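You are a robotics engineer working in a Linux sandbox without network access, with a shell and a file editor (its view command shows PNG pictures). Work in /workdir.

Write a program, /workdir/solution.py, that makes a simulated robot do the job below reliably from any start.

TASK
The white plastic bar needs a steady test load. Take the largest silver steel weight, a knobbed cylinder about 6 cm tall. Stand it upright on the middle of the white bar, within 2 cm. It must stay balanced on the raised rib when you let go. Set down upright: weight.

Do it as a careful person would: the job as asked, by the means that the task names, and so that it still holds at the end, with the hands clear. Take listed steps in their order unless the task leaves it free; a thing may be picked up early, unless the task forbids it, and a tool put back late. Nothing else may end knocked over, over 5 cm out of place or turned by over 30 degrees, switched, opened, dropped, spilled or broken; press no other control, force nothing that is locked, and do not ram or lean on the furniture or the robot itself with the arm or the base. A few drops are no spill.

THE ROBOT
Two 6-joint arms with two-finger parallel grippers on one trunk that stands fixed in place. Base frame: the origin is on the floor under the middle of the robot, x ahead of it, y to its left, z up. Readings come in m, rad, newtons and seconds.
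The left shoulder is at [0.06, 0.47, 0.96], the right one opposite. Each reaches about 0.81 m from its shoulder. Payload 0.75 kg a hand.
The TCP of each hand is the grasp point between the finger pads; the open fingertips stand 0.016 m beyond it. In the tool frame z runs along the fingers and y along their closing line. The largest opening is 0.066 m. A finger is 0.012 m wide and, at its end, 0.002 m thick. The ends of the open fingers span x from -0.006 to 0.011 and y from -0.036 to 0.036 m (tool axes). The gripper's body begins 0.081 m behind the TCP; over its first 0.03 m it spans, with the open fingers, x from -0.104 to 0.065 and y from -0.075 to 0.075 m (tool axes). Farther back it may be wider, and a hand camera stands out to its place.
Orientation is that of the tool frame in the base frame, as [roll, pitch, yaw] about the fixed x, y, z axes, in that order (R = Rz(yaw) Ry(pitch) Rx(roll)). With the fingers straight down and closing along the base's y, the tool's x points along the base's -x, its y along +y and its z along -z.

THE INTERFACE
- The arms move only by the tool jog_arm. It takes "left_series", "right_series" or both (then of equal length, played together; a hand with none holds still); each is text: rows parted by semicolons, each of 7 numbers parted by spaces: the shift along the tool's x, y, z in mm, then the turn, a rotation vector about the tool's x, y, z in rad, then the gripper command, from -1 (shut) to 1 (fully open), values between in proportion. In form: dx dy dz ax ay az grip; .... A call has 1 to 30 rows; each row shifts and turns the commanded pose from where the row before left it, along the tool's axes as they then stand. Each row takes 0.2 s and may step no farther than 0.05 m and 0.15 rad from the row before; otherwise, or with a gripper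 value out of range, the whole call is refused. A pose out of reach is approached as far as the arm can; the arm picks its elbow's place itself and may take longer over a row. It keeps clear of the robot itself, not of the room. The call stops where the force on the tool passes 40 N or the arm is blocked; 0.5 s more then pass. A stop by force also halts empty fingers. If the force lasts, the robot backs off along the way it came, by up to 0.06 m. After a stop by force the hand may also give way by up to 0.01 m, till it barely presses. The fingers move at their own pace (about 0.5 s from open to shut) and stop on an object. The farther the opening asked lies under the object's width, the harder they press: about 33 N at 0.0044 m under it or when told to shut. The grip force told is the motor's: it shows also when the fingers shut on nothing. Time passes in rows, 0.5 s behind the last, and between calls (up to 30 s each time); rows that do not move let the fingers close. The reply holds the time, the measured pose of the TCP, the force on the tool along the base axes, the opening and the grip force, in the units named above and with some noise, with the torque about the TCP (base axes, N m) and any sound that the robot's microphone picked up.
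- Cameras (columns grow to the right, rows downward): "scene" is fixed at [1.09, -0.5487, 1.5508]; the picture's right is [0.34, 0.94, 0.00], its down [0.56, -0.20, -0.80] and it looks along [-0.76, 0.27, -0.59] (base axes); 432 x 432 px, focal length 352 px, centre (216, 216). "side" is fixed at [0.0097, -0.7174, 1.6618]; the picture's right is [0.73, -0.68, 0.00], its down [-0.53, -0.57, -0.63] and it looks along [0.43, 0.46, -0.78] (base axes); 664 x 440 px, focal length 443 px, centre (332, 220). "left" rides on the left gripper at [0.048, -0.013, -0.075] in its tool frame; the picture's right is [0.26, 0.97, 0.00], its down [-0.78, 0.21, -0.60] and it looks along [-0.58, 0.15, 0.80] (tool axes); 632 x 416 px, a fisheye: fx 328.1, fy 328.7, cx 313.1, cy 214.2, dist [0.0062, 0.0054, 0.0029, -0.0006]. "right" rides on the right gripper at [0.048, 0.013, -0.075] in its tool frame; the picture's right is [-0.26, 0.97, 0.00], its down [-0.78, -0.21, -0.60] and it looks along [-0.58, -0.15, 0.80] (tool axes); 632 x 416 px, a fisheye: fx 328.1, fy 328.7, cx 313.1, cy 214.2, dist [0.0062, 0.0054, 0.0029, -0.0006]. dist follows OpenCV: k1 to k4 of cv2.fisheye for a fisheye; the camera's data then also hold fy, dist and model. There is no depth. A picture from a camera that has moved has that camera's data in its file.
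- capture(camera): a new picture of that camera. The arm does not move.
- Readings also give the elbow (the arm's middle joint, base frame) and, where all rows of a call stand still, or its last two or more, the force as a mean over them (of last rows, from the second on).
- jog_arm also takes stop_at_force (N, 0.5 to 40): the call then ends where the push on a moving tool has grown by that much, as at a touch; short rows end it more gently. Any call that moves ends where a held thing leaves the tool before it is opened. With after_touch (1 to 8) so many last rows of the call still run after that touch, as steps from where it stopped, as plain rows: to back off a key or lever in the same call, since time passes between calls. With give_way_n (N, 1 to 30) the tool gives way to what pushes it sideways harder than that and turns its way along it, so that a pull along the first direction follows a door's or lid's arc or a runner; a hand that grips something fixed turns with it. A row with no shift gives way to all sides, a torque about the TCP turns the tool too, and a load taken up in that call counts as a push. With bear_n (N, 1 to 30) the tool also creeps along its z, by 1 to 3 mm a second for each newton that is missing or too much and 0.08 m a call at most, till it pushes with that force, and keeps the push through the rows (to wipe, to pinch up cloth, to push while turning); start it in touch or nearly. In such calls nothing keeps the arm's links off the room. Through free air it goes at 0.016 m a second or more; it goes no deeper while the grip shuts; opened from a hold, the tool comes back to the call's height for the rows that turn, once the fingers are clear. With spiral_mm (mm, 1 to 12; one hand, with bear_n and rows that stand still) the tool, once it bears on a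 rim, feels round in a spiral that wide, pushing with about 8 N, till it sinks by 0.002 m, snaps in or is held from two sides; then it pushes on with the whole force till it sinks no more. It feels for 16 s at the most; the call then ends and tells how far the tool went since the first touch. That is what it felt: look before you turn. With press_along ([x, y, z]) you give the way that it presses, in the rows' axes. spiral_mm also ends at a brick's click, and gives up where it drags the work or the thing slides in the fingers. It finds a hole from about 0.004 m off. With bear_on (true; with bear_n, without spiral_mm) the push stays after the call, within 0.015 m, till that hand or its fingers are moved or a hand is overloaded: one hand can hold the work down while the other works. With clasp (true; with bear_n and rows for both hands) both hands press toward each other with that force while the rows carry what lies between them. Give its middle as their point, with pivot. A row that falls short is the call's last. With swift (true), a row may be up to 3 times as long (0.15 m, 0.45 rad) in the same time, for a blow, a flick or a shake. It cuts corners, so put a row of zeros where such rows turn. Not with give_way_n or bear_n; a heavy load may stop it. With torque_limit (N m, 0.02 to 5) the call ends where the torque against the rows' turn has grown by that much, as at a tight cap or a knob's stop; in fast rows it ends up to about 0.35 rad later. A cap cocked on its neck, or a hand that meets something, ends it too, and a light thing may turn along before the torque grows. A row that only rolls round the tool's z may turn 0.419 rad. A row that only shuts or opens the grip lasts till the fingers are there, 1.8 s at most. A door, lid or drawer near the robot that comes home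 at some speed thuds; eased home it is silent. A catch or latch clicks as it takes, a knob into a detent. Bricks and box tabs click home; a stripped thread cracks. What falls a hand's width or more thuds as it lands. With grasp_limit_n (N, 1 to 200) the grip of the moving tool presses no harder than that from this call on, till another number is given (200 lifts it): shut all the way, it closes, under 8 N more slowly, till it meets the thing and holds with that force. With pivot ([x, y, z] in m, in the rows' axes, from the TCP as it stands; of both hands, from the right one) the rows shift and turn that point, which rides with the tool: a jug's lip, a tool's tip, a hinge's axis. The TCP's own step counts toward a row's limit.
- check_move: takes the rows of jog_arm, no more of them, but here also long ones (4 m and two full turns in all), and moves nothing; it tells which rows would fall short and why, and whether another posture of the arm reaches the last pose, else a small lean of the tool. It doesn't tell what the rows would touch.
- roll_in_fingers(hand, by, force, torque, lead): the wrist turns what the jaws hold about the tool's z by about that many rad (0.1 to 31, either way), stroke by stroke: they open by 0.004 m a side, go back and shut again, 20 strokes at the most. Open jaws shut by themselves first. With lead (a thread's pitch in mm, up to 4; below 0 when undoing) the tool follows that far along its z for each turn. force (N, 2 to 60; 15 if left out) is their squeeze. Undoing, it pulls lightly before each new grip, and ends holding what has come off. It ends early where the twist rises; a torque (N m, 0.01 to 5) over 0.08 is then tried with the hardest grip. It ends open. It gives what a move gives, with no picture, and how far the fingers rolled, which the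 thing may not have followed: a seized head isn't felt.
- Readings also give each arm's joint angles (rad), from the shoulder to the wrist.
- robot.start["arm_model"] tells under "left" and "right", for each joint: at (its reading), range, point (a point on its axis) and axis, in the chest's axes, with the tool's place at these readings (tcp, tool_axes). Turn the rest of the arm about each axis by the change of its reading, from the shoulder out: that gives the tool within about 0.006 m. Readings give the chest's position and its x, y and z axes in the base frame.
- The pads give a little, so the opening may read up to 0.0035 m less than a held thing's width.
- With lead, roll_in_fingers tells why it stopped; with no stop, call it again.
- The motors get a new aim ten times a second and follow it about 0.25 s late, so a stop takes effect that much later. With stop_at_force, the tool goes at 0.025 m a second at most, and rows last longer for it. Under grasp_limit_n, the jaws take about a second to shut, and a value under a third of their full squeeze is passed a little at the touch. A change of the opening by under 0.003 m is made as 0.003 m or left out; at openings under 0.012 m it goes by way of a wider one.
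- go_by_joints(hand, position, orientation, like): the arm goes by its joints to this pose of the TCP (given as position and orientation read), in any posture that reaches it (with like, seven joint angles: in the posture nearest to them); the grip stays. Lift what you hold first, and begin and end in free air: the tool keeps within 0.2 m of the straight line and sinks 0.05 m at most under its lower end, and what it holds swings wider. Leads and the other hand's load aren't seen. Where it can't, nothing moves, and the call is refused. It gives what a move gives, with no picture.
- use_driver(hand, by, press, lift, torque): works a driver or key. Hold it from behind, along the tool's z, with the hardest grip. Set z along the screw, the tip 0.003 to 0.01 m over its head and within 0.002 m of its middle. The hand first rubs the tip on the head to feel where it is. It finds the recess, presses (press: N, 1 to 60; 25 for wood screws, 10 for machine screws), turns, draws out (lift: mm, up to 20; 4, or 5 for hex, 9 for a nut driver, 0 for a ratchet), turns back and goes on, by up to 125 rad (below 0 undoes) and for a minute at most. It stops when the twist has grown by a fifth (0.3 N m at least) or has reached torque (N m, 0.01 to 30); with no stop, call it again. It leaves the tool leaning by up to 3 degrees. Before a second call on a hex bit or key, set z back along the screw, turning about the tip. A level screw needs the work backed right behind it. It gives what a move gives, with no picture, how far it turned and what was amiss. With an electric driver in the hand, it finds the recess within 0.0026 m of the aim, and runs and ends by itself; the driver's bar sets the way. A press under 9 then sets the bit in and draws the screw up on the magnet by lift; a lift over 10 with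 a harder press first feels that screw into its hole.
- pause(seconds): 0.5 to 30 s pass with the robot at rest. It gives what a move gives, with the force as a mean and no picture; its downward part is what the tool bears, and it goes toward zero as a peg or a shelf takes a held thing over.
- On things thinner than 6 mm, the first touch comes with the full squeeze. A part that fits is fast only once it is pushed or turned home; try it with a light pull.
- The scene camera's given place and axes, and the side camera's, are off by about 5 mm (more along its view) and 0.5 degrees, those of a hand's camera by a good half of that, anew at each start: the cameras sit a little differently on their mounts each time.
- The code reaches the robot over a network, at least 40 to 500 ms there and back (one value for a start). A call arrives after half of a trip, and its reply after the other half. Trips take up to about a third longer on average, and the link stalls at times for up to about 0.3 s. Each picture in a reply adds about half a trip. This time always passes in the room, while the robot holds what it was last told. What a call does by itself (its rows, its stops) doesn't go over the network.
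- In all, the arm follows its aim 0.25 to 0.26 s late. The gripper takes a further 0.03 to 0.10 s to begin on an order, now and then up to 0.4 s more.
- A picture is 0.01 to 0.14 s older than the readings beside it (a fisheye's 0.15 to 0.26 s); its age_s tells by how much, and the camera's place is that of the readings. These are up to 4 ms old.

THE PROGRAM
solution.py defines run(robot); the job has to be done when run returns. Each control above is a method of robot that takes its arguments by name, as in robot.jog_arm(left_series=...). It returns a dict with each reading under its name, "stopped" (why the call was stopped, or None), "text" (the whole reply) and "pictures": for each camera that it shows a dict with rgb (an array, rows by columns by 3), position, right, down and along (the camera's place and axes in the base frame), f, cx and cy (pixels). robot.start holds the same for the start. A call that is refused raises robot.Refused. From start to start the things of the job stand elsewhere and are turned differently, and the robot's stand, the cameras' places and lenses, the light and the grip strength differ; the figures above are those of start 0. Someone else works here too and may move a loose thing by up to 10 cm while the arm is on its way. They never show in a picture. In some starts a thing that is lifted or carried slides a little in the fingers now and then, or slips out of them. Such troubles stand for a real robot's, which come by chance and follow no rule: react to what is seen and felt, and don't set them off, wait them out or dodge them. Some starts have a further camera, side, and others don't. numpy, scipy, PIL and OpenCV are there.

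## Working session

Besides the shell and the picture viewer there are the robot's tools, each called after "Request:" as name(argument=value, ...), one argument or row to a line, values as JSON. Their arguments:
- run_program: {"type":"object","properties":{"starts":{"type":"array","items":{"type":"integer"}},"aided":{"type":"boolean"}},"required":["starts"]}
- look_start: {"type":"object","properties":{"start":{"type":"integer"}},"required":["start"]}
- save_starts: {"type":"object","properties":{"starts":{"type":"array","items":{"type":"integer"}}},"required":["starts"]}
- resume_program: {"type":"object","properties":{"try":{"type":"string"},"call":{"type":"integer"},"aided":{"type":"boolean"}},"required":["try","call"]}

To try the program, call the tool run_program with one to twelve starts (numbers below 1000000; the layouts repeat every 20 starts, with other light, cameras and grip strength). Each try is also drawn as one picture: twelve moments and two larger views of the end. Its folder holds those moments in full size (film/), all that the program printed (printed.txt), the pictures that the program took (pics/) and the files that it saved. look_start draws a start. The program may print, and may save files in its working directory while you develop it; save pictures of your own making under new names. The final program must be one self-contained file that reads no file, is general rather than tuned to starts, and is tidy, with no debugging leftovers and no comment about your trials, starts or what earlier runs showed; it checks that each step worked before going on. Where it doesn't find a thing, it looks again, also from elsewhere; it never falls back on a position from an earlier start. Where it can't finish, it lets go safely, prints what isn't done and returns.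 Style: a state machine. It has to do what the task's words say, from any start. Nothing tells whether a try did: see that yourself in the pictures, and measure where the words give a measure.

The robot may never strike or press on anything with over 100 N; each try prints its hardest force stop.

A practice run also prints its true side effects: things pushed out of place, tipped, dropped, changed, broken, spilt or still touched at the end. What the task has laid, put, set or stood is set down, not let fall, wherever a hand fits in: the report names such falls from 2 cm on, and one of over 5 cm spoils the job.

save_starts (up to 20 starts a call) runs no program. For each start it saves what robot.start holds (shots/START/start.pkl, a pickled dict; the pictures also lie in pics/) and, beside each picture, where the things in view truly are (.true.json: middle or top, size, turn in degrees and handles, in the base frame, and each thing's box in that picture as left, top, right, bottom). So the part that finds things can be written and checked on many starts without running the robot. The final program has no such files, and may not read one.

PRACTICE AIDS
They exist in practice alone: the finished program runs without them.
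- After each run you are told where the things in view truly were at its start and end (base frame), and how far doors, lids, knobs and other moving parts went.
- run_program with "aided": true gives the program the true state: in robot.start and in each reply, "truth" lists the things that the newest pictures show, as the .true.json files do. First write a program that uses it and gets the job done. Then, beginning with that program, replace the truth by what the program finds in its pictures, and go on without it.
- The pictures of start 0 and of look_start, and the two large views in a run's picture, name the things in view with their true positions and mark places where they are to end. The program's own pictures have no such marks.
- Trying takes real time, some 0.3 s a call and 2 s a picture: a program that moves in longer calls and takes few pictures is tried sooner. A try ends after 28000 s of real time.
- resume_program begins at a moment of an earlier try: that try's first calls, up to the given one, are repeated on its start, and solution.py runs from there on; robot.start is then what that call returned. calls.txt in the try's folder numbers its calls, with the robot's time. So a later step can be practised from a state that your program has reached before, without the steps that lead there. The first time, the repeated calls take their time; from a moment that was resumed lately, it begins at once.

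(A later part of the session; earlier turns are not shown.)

```bash
cd /workdir && wc -l vis.py job.py tail.py && cat job.py
```

```text
  511 vis.py
  767 job.py
   74 tail.py
 1352 total


def follow(view, model, guess, reach, others=()):
    """The pose of a thing that is within reach of the guess, or None if it is not there."""
    lean = 0.02 + 2 * reach
    if reach < 0.012:
        match = track(view, model, guess, reach, lean, others)
    else:
        starts = [guess] + [guess.shifted(by) for by in ring(0.6 * reach, 0.0, 4, np.pi / 4)[0]]
        match = best_of(track(view, model, start, 0.6 * reach, lean, others) for start in starts)
    strayed = match.pose.p - guess.p
    near = np.linalg.norm(strayed) < 0.006 + 1.5 * reach and abs(strayed[2]) < 0.006 + 0.7 * reach
    near = near and angle_between(match.pose.axis, guess.axis) < 0.05 + 1.5 * lean
    return match.pose if near and match.seen > 0.12 and match.score > min(0.34 + 4 * reach, 0.46) else None


def fallen(pose):
    return pose.axis[2] < 0.5


def settling(pose):
    """The rotation that sets a thing's axis upright, or level if the thing has fallen."""
    return swing(pose.axis, level(pose.axis) if fallen(pose) else UP)


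def agreed(matches, last_seen):
    """The pose that several pictures bear out best together, or None. Far from the last one it takes more proof."""
    best, support = None, 0.12
    for match in matches:
        near = [m for m in matches
                if apart(m.pose.p, match.pose.p) < 0.03 and angle_between(m.pose.axis, match.pose.axis) < 0.5]
        votes = np.array([max(m.score - 0.36, 1e-3) for m in near])
        if last_seen is not None and apart(match.pose.p, last_seen.p) > 0.16:
            votes *= 0.4
        if votes.sum() > support:
            trust = votes / [m.doubt ** 2 for m in near]
            best = Pose(np.average([m.pose.p for m in near], 0, trust), near[trust.argmax()].pose.R)
            support = votes.sum()
    return None if best is None else best.turned(settling(best), best.p)


def is_bare(views, spot, radius):
    """Whether some picture shows nothing but bench around the spot. Each view comes with the bench's grey."""
    disc = np.vstack([ring(r, 0.0, 16)[0] for r in np.linspace(0.15, 1.0, 6)])
    for view, bench in views:
        pixels = view.project(spot + disc * (radius + 0.025 * view.on_hand))
        greys = view.sample(view.grey, pixels)
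        if view.sees(pixels).all() and np.ptp(greys) < 0.35 * bench and abs(greys.mean() - bench) < 0.25 * bench:
            return True
    return False


# ---------------------------------------------------------------- the arms

EASY_STRETCH = 0.485    # from shoulder to wrist; farther out the shoulder may hold the load but fail to lift it
FULL_STRETCH = 0.555    # nearer to a straight elbow, the joints' friction reads as a collision


class Hindered(Exception):
    """A move ended early."""


class Arm:
    """One arm. Its joints are soft, so each move adds what is still missing to the commanded pose."""

    OPEN = 0.066
    BENDS = np.radians([10, 110])   # of the wrist; a straight one can't follow a path
    MOST_TWIST = 2.8                # of the two joints on either side of that bend
    SINKING_LAG = (-np.inf, 0.008)  # of the loaded shoulder below its command, when it is about to sink
    RISING_LAG = (0.036, 0.06)      # or to rise; more lag adds no strength

    def __init__(self, robot, side):
        self.robot, self.side = robot, side
        model = robot.start["arm_model"][side]
        chest = Pose(robot.start["chest position"], np.transpose(robot.start["chest axes"]))
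        chain = chest.out(np.array([model["point"][1], model["point"][3], model["point"][5], model["tcp"]]))
        self.shoulder = chain[0]
        self.upper_arm, self.forearm, self.hand = np.linalg.norm(np.diff(chain, axis=0), axis=1)
        self.trim = np.eye(3)       # turns the orientation that is read into the one that the camera shows
        self.note(robot.start)
        self.aim, self.grip, self.home = self.reading, self.opening, self.joints
        self.wanted = self.aim.R    # the orientation that should be read

    def note(self, reply):
        orientation = Rotation.from_euler("xyz", reply[self.side + "_orientation"]).as_matrix()
        self.reading = Pose(reply[self.side + "_position"], orientation)
        self.opening, self.squeeze = reply[self.side + "_grip_width"], reply[self.side + "_grip_force"]
        self.joints = list(reply[self.side + "_joint angles"])
        self.upthrust = reply[self.side + "_contact_force"][2]

    @property
    def pose(self):
        return Pose(self.reading.p, self.trim @ self.reading.R)

    @property
    def attitude(self):
        """The orientation that the hand is to keep."""
        return self.trim @ self.wanted

    @property
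    def holds(self):
        return self.grip == 0 and self.squeeze > 3 and self.opening > 0.012

    def bearing(self, point):
        return np.arctan2(*(point - self.shoulder)[1::-1])

    def outward(self, point):
        return unit(level(point - self.shoulder))

    def place(self, bearing, reach, z):
        return np.r_[self.shoulder[:2] + reach * np.array([np.cos(bearing), np.sin(bearing)]), z]

    def sweep(self, start, end):
        """The rotation vector of the turn round the shoulder from one point to another."""
        return wrapped(self.bearing(end) - self.bearing(start)) * UP

    def tool_at(self, point, pitch, swerve=0.0):
        """The fingers point away from the shoulder, pitch off straight down and swerve to the left."""
        heading = turn((self.bearing(point) + swerve) * UP)
        return Pose(point, heading @ turn([0.0, np.pi - pitch, 0.0]))

    def stretch(self, tool):
        """How far the wrist is from the shoulder at this pose."""
        return float(np.linalg.norm(tool.p - self.hand * tool.axis - self.shoulder))

    def links(self, tool):
        """The directions of the upper arm and the forearm at this pose, and of the elbow's axis."""
        line, stretch = unit(tool.p - self.hand * tool.axis - self.shoulder), self.stretch(tool)
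        cosine = (stretch ** 2 + self.forearm ** 2 - self.upper_arm ** 2) / (2 * stretch * self.forearm)
        left = unit(np.cross(UP, line))
        forearm = turn(left * np.arccos(min(cosine, 1.0))) @ line
        return unit(stretch * line - self.forearm * forearm), forearm, left

    def elevation(self, tool):
        """Of the upper arm at this pose."""
        return np.arcsin(self.links(tool)[0][2])

    def wrist_allows(self, tool):
        _, forearm, left = self.links(tool)
        wrist = np.array([np.cross(left, forearm), left, forearm]) @ tool.R
        twists = np.arctan2([wrist[1, 2], wrist[2, 1]], [wrist[0, 2], -wrist[2, 0]])
        return self.BENDS[0] < angle_between(forearm, tool.axis) < self.BENDS[1] and max(abs(twists)) < self.MOST_TWIST

    def path(self, start, end, step, twist):
        """Poses from start to end that sweep round the shoulder."""
        sweep = self.sweep(start.p, end.p)
        unswept = end.turned(turn(-sweep), self.shoulder)
        way, rest = unswept.p - start.p, rotvec_of(start.R.T @ unswept.R)
        length = np.linalg.norm(way) + np.linalg.norm(sweep) * apart(end.p, self.shoulder)
        count = int(max(length / step, (np.linalg.norm(rest) + np.linalg.norm(sweep)) / twist)) + 1
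        return [Pose(start.p + t * way, start.R @ turn(t * rest)).turned(turn(t * sweep), self.shoulder)
                for t in np.arange(1, count + 1) / count]

    def accept(self, reply):
        self.note(reply)
        if reply["stopped"] or "out of reach" in reply["text"]:
            self.aim, self.wanted = self.reading, self.reading.R
            self.grip = 0.0 if self.holds else self.opening
            raise Hindered(reply["stopped"] or "a pose is out of reach")

    def play(self, poses):
        for first in range(0, len(poses), 30):
            part, rows = poses[first:first + 30], []
            for before, pose in zip([self.aim] + part, part):
                change = before.inverse() @ pose
                row = [*(1000 * change.p), *rotvec_of(change.R), np.clip(2 * self.grip / self.OPEN - 1, -1, 1)]
                rows.append(" ".join(f"{number:.5f}" for number in row))
            reply = self.robot.jog_arm(**{self.side + "_series": ";".join(rows)})
            self.aim = part[-1]
            self.accept(reply)

    def take_up(self, goal):
        """The rotation of the command round the shoulder that takes up its play toward the goal."""
        rise = self.elevation(goal) - self.elevation(self.pose)
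        lag = self.elevation(self.aim) - self.elevation(self.reading)
        if not self.holds or abs(rise) < 0.002:
            return np.eye(3)
        needed = np.clip(lag, *(self.RISING_LAG if rise > 0 else self.SINKING_LAG))
        return turn((lag - needed) * self.links(self.aim)[2])

    def move(self, goal, speed=0.08):
        if self.holds:
            speed = min(speed, 0.03 if max(self.stretch(goal), self.stretch(self.pose)) > EASY_STRETCH else 0.06)
        self.wanted = self.trim.T @ goal.R
        start = self.aim.turned(self.take_up(goal), self.shoulder)
        lead = turn(self.sweep(self.reading.p, goal.p)) @ (start.p - self.reading.p)
        target = Pose(goal.p + lead, self.wanted @ self.reading.R.T @ start.R)
        self.play(self.path(self.aim, start, 0.025, 0.08) + self.path(start, target, 0.2 * speed, 0.08) + [target])

    def travel(self, goal):
        """A long move through free air. A wrist that has flipped or wound up is unwound on the way."""
        twist, bend, roll = self.joints[-3:]
        if bend > 0 and max(abs(twist), abs(roll)) < self.MOST_TWIST:
            self.move(goal, 0.18)
        else:
            orientation = Rotation.from_matrix(goal.R).as_euler("xyz").tolist()
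            reply = self.robot.go_by_joints(hand=self.side, position=goal.p.tolist(), orientation=orientation,
                                            like=self.home)
            self.aim, self.wanted = goal, goal.R
            self.accept(reply)

    def shift(self, by, speed=0.08):
        self.move(Pose(self.reading.p + by, self.attitude), speed)

    def rise_to(self, height):
        for _ in range(5):
            if self.reading.p[2] < height - 0.004:
                self.shift((height - self.reading.p[2] + 0.004) * UP)

    def rise_by(self, height):
        self.rise_to(self.reading.p[2] + height)

        self.grip = opening
        self.play([self.aim] * 4)

    def look(self):
        view = View(self.robot.capture(camera=self.side)["pictures"][self.side])
        view.camera = view.camera.turned(self.trim, self.reading.p)
        view.mask_fingers(self.pose, self.opening)
        return view

    def level_by(self, thing):
        """Trims the hand's orientation so that this thing rests on a level bench; gives the change of frame."""
        change = settling(thing)
        self.trim = change @ self.trim
        return Pose(np.zeros(3)).turned(change, self.reading.p)


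# ---------------------------------------------------------------- planning

GRASP_HEIGHTS = (0.035, 0.043)  # of the fingers over the weight's underside; the higher one clears the bar's plate
CARRY_GAP = 0.014           # of the weight's underside over the bench or the rib
CROSSING = Bar.HEIGHT + 0.023   # its height until the rib is seen; a loaded hand hangs lower than it reads
TURNING_HEIGHT = 0.085      # of the fingers over the bench while they turn a fallen weight
MOST_LEAN = 0.92            # of the hand at a fallen weight; with more, the gripper meets the bench
FIRST_DOUBT = 0.03          # how far a thing may seem out of place when a hand's camera first sees it
TRAVEL_Z = BENCH_Z + 0.20
BAR_ZONE = 0.11             # nearer to the bar's middle, a weight has to clear the rib
LIFT_MARGIN = 0.01          # of stretch: lifting is harder than setting down
HEELS = np.array([[0.065, 0.0, -0.09], [-0.104, 0.0, -0.09]])    # of the gripper's body, in the tool frame
GRIPPER = np.vstack([HEELS] + [[x, side * y, z] for side in (-1, 1) for x, y, z in (
    (0.011, 0.022, 0.016), (0.011, 0.036, 0.016), (-0.006, 0.036, 0.016), (0.015, 0.036, -0.01), (0.015, 0.05, -0.015),
    (-0.015, 0.05, -0.015), (0.02, 0.068, -0.05), (-0.025, 0.068, -0.05), (0.03, 0.075, -0.085))])
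STATIONS = ((0.14, 0.07, 0.02), (0.055, 0.055, 0.006), (0.03, 0.03, 0.006),
            (0.014, 0.012, 0.005), (0.0, 0.0, 0.003))   # back from and above the grasp, and how exactly


def station(grasp, back, up):
    """A pose on the way in to a grasp."""
    return grasp.shifted(up * UP - back * level(grasp.axis))


def clears_bench(tool, bar):
    return tool.out(HEELS)[:, 2].min() > bar.p[2] + 0.015


def strain_of(arm, grasp, onward, bar):
    """How hard it is to take the weight and go through the onward poses; infinite if the arm can't.

    It is the arm's largest stretch, with a surcharge where the open gripper comes near to the bar.
    """
    way_in = [station(grasp, back, up) for back, up, _ in STATIONS]
    stretch = max(map(arm.stretch, way_in + onward))
    if stretch > arm.upper_arm + arm.forearm - 0.02 or not all(map(arm.wrist_allows, way_in + onward)):
        return np.inf
    room = Bar.distance(bar, np.vstack([tool.out(GRIPPER) for tool in way_in]))
    surcharge = 0.08 * max(1 - room / 0.015, 0) ** 2
    return max(stretch, arm.stretch(grasp) + LIFT_MARGIN) + surcharge if clears_bench(grasp, bar) else np.inf


class Stance:
    """An arm and the way its hand is turned while it handles the upright weight."""

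    def __init__(self, arm, pitch=0.0, swerve=0.0, height=0.035):
        self.arm, self.pitch, self.swerve, self.height = arm, pitch, swerve, height

    def tool(self, base):
        """The pose that grips a weight standing at base."""
        return self.arm.tool_at(base + self.height * UP, self.pitch, self.swerve)

    def grasp(self, weight):
        return self.tool(weight.p)

    def strain(self, start, end, bar):
        carry_z = bar.p[2] + CROSSING
        onward = [self.tool(np.r_[(start + t * (end - start))[:2], carry_z]) for t in np.linspace(0, 1, 6)]
        last = self.tool(end)
        onward += [station(last, back, up) for back, up, _ in STATIONS]
        return strain_of(self.arm, self.tool(start), onward, bar)


def best_stance(arms, start, end, bar):
    """The easiest way to take the weight from start to end, and its strain."""
    cramped = apart(start, bar.p) < BAR_ZONE + 0.005
    swerves = np.radians([0, -12, 12, -20, 20] + [-35, 35] * cramped)
    choices = itertools.product(arms, np.radians(range(30, 51, 5)), swerves, GRASP_HEIGHTS[:1 + cramped])
    strains = {stance: stance.strain(start, end, bar) for stance in itertools.starmap(Stance, choices)}
    best = min(strains, key=lambda s: max(strains[s], 0.46) + 0.03 * (s.pitch + abs(s.swerve)) + s.height)
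    return best, strains[best]


def best_relay(arms, start, bar, views):
    """The easiest way to a bare spot from which the bar is reached well: its stance, strain and spot."""
< truncated lines 310-461 >
..."The weight stands on the middle of the rib." if done else "Not done: the weight is not on the rib.")

    # -------- seeing

    def fixed_views(self):
        return [View(self.robot.capture(camera=name)["pictures"][name]) for name in self.fixed_cameras]

    def all_views(self):
        return self.fixed_views() + [arm.look() for arm in self.arms]

    def bench_views(self):
        return [(view, bench_grey(view)) for view in self.all_views()]

    def see_resting_weight(self, doubt):
        """Looks at the weight on the bench with the hand's camera."""
        weight = follow(self.arm.look(), Weight, self.weight, doubt)
        if weight is not None:
            self.weight = self.arm.level_by(weight) @ weight
        return weight is not None

    def see_held_weight(self, view):
        """Finds how the weight sits in the fingers, where it may have slid or swung. True if it sits firmly."""
        if not self.grips_body:
            return False
        guess = self.arm.pose @ self.held
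        match = track(view, Weight, guess, 0.004, 0.03)
        for slid, lean in ((0.0, 0.1), (0.012, 0.1), (0.006, 0.25)):
            if match.score < 0.5:
                match = best_of([match, track(view, Weight, guess.shifted(-slid * UP), 0.012, lean)])
        if match.score < (0.38 if np.linalg.norm(match.pose.p - guess.p) < 0.003 else 0.45):
            return False
        self.weight, self.held = match.pose, self.arm.pose.inverse() @ match.pose
        return self.weight.into(self.arm.pose.p)[2] < 0.051

    def see_bar(self, view):
        bar = follow(view, Bar, self.bar, self.bar_doubt, [(Weight, self.weight)])
        if bar is not None:
            change = self.arm.level_by(bar)
            self.bar, self.weight, self.bar_doubt = change @ bar, change @ self.weight, 0.005
        return bar is not None

    def stands_on_rib(self, doubt):
        view = self.arm.look()
        weight = follow(view, Weight, self.weight, doubt)
        if weight is None:
            return False
        self.weight, self.bar_doubt = weight, doubt
        if not self.see_bar(view):
            return False
        along, across, height = self.bar.into(self.weight.p)
        return (abs(along) < 0.018 and abs(across) < 0.005 and abs(height - Bar.HEIGHT) < 0.004
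                and angle_between(self.weight.axis, UP) < 0.06)

    # -------- moving

    @staticmethod
    def park(arm, bearing=0.0):
        """Takes the empty hand up and in, with the fingers straight down."""
        goal = arm.tool_at(arm.place(bearing, 0.30, TRAVEL_Z + 0.08), 0.0)
        if np.linalg.norm(arm.reading.p - goal.p) > 0.04 or angle_between(arm.pose.axis, goal.axis) > 0.2:
            with contextlib.suppress(Hindered):
                arm.rise_to(TRAVEL_Z - 0.02)
            arm.trim = np.eye(3)
            arm.travel(goal)

    def lift_to(self, clearance):
        self.arm.rise_by(clearance - self.clearance)
        self.weight = self.arm.pose @ self.held

    def carry_to(self, base, speed=0.07):
        """Moves the hand so that the held weight is upright with its underside at base."""
        attitude = turn(self.arm.sweep(self.weight.p, base)) @ self.arm.attitude
        if angle_between(attitude @ self.held.axis, UP) > 0.03:
            attitude = swing(attitude @ self.held.axis, UP) @ attitude
        self.arm.move(Pose(base - attitude @ self.held.p, attitude), speed)
        self.weight = self.arm.pose @ self.held

    def back_off(self):
        self.arm.rise_by(0.02)
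        self.arm.shift(0.03 * UP - 0.08 * level(self.arm.pose.axis), 0.05)

    # -------- the states

    def survey(self):
        """Looks from where the hands are, then from one lookout after another."""
        for lookout in (None, 0.0, 0.7, 1.2, -0.5):
            if lookout is not None:
                for arm in self.arms:
                    self.park(arm, -np.sign(arm.shoulder[1]) * lookout)
            views = self.all_views()
            bar = agreed([match for view in views for match in seek_bar(view)], self.bar)
            if bar is None:
                continue
            matches = [match for view in views for match in seek_weight(view)]
            if self.weight is not None and best_of(matches).score < 0.55:
                matches += [match for view in views for match in seek_fallen_weight(view, self.weight.p)]
            weight = agreed([m for m in matches if Bar.distance(bar, m.pose.out(Weight.MIDDLE)) > 0.01], self.weight)
            if weight is not None:
                self.weight, self.bar = weight, bar
                return State.PLAN
        print("The weight or the bar is not to be found.")
        return State.GIVE_UP

    def plan(self):
        """One arm does it all if it can; else it takes the weight to where the other arm reaches well."""
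        again = self.origin is not None and apart(self.origin.p, self.weight.p) < 0.02
        self.weight_doubt = min(self.weight_doubt + 0.015, 2 * FIRST_DOUBT) if again else FIRST_DOUBT
        self.origin, self.stopover = self.weight, None
        if fallen(self.weight):
            stance, strain = best_righting(self.arms, self.weight, self.bar, self.bench_views())
        else:
            stance, strain = best_stance(self.arms, self.weight.p, self.seat, self.bar)
            if strain > EASY_STRETCH:
                relay = best_relay(self.arms, self.weight.p, self.bar, self.bench_views())
                if relay[1] < strain - 0.01:
                    stance, strain, self.stopover = relay
        if strain == np.inf:
            print("The weight or the bar seems to be out of reach.")
            for arm in self.arms:
                self.park(arm)
            return State.SURVEY
        self.stance = stance
        for arm in self.arms:
            if arm is not self.arm:
                self.park(arm)
        if angle_between(self.arm.pose.axis, -UP) > 0.2:
            self.park(self.arm, self.arm.bearing(self.weight.p))
        return State.APPROACH

    def approach(self):
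        """Goes in by short steps and looks after each, as the weight may be moved at any time."""
        arm = self.arm
        arm.set_grip(Arm.OPEN)
        first = station(self.stance.grasp(self.weight), *STATIONS[0][:2])
        arm.move(first.shifted((TRAVEL_Z - first.p[2]) * UP), 0.15)
        doubt = self.weight_doubt
        for back, up, tolerance in STATIONS:
            for _ in range(4):
                before, goal = arm.pose.p, station(self.stance.grasp(self.weight), back, up)
                arm.move(goal if up > 0.02 else Pose(goal.p, arm.attitude))
                if not self.see_resting_weight(max(doubt, 0.004 + 0.12 * np.linalg.norm(arm.pose.p - before))):
                    return State.RECOVER
                doubt = 0.0
                goal = station(self.stance.grasp(self.weight), back, up)
                if up < 0.05 and arm.upthrust > 12 and arm.pose.p[2] > max(before[2] - 0.0015, goal.p[2] + 0.002):
                    raise Hindered("the hand rests on something")
                if np.linalg.norm(goal.p - arm.pose.p) < tolerance:
                    break
        return State.GRASP if np.linalg.norm(goal.p - arm.pose.p) < 0.007 else State.RECOVER

    def grasp(self):
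        self.origin, self.setbacks = self.weight, 0
        self.held = self.arm.pose.inverse() @ self.weight
        self.arm.set_grip(0.0)
        if self.see_held_weight(self.arm.look()) and angle_between(self.weight.axis, self.origin.axis) < 0.15:
            return State.TURN_UP if fallen(self.origin) else State.CARRY
        self.arm.set_grip(Arm.OPEN)
        return State.RECOVER

    def carry(self):
        """Takes the weight to the stopover or just short of the rib's middle, and never higher than it need be."""
        goal = self.seat - 0.01 * self.arm.outward(self.seat) if self.stopover is None else self.stopover
        for _ in range(14):
            way, room = level(goal - self.weight.p), apart(self.weight.p, self.bar.p) - BAR_ZONE
            step, height = way / (1 + np.linalg.norm(way) // (BAR_ZONE + 0.025)), CARRY_GAP
            if any(apart(self.weight.p + t * step, self.bar.p) < BAR_ZONE for t in (0.0, 0.5, 1.0)):
                step, height = (room * unit(way), height) if room > 0.02 else (step, CROSSING)
            if self.grips_body:
                self.lift_to(height)
            if not self.see_held_weight(self.arm.look()):
                return State.RECOVER
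            if np.linalg.norm(way) < 0.015 and self.clearance < height + 0.01:
                return State.ALIGN if self.stopover is None else State.SET_ASIDE
            if self.clearance > height - 0.006:
                self.carry_to(self.weight.p + step + (height - self.clearance) * UP)
            elif room > -0.01:      # it is too far out to be lifted
                self.carry_to(self.weight.p - 0.02 * self.arm.outward(self.weight.p) + 0.01 * UP)
        return State.RECOVER

    def align(self):
        """Finds the bar from close by and brings the weight over its middle."""
        self.bar_doubt = FIRST_DOUBT + 0.01 * self.setbacks
        for _ in range(6):
            view = self.arm.look()
            if not (self.see_held_weight(view) and self.see_bar(view)):
                return State.RECOVER
            way = self.seat + CARRY_GAP * UP - self.weight.p
            if way[2] > 0.006:
                self.arm.rise_by(way[2])
            elif np.linalg.norm(way[:2]) < 0.02:
                return State.LOWER
            else:
                self.carry_to(self.weight.p + way, 0.05)
                self.bar_doubt += 0.12 * np.linalg.norm(way)
        return State.RECOVER

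    def lower(self):
        """Steers the weight's middle over the rib's middle line while it sinks."""
        for _ in range(40):
            view = self.arm.look()
            if not (self.see_held_weight(view) and self.see_bar(view)):
                return State.RECOVER
            along, across, _ = self.bar.into(self.weight.out(Weight.MIDDLE))
            if Weight.lowest(self.weight) < self.seat[2] + 0.0006:
                if abs(across) < 0.0025 and abs(along) < 0.012 and angle_between(self.weight.axis, UP) < 0.09:
                    return State.RELEASE
                self.lift_to(self.clearance + 0.012)
            along, across, gap = self.bar.into(self.weight.p) - Bar.HEIGHT * UP
            centred = abs(across) < 0.001 + 0.3 * gap and abs(along) < 0.005 + 0.3 * gap
            sink = np.clip(0.4 * gap, 0.002, 0.012) if centred else 0.0
            self.carry_to(self.weight.p - 0.8 * self.bar.R @ [along, across, 0.0] - sink * UP)
        return State.RECOVER

    def release(self):
        """Loosens the grip a little first, so that a weight that starts to tip can be caught again."""
        arm = self.arm
        arm.set_grip(arm.opening + 0.005)
        if not self.stands_on_rib(0.005):
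            arm.set_grip(0.0)
            return State.RECOVER
        arm.set_grip(Arm.OPEN)
        self.back_off()
        return State.CHECK

    def check(self):
        self.robot.pause(seconds=2.0)
        for doubt in (0.015, 0.03):
            if self.stands_on_rib(doubt):
                return State.DONE
            self.arm.rise_by(0.02)
        self.park(self.arm, self.arm.bearing(self.weight.p))
        return State.SURVEY

    def turn_up(self):
        """Lifts the fallen weight and turns it on its way to the spot, then mends what the turn lacks."""
        arm, height = self.arm, Weight.lowest(self.origin) + TURNING_HEIGHT
        turned = self.stance.turning(self.origin) @ self.stance.grasp(self.origin).R
        arm.rise_to(height)
        if not self.see_held_weight(arm.look()):
            return State.RECOVER
        arm.move(Pose(np.r_[self.stance.spot[:2], height], turned))
        if not self.see_held_weight(arm.look()):
            return State.RECOVER
        if angle_between(self.weight.axis, UP) < 0.6:
            arm.move(Pose(arm.pose.p, settling(self.weight) @ turned))
        return State.SET_ASIDE

    def put_back(self):
        """Needs no picture: the hand goes so high that the weight clears the rib even if it hangs by its knob."""
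        arm = self.arm
        if apart(arm.pose.p, self.bar.p) < BAR_ZONE:
            arm.rise_to(Weight.lowest(self.origin) + CROSSING + 0.05)
            grasp = self.stance.grasp(self.origin)
            arm.move(Pose(np.r_[grasp.p[:2], arm.pose.p[2]], grasp.R))
        return State.SET_ASIDE

    def set_aside(self):
        """Lowers the weight until the hand no longer follows, as the bench bears it, and lets go."""
        arm, lost = self.arm, 0.0
        for _ in range(30):
            self.weight = arm.pose @ self.held
            sink, before, eased = np.clip(0.5 * self.clearance, 0.004, 0.012), arm.pose.p[2], arm.upthrust > -2
            arm.shift(-sink * UP)
            sunk = before - arm.pose.p[2]
            lost = lost + sink - sunk if eased and sunk < 0.4 * sink else 0.0
            if not arm.holds or (lost > 0.007 and (self.clearance < 0.015 or arm.upthrust > 9)):
                break
        else:
            if self.clearance > 0.005:
                return State.RECOVER
        arm.set_grip(Arm.OPEN)
        self.weight = self.weight.turned(settling(self.weight), self.weight.p)
        self.weight = self.weight.shifted(-self.clearance * UP)
        self.back_off()
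        return State.PLAN if self.see_resting_weight(0.02) else State.RECOVER

    def recover(self):
        """An empty hand gets clear and starts anew. A full one tries again, or else sets the weight down."""
        arm = self.arm
        if self.weight is None:
            return State.SURVEY
        if not arm.holds:
            with contextlib.suppress(Hindered):
                if arm.grip < Arm.OPEN:
                    arm.rise_by(0.02)
                    arm.set_grip(Arm.OPEN)
                if arm.pose.p[2] < TRAVEL_Z - 0.05:
                    self.back_off()
            if apart(self.weight.p, self.seat) < 0.02 and arm.pose.p[2] < TRAVEL_Z:
                self.weight = Pose(self.seat)
                return State.CHECK
            self.park(arm, arm.bearing(self.weight.p))
            return State.SURVEY
        self.setbacks += 1
        if self.setbacks > 3 or not self.grips_body:
            return State.PUT_BACK if self.setbacks < 6 else State.SET_ASIDE
        arm.rise_by(0.012)
        view = arm.look()
        if not self.see_held_weight(view):
            return State.PUT_BACK
        if fallen(self.origin):
            return State.TURN_UP
        self.bar_doubt = FIRST_DOUBT + 0.01 * self.setbacks
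        if apart(self.weight.p, self.bar.p) < BAR_ZONE and not self.see_bar(view):
            self.bar = agreed([m for v in self.fixed_views() + [view] for m in seek_bar(v)], self.bar) or self.bar
            if self.arm.stretch(self.stance.tool(self.seat)) > FULL_STRETCH:
                return State.PUT_BACK
        return State.CARRY


def run(robot):
    Job(robot).run()
```

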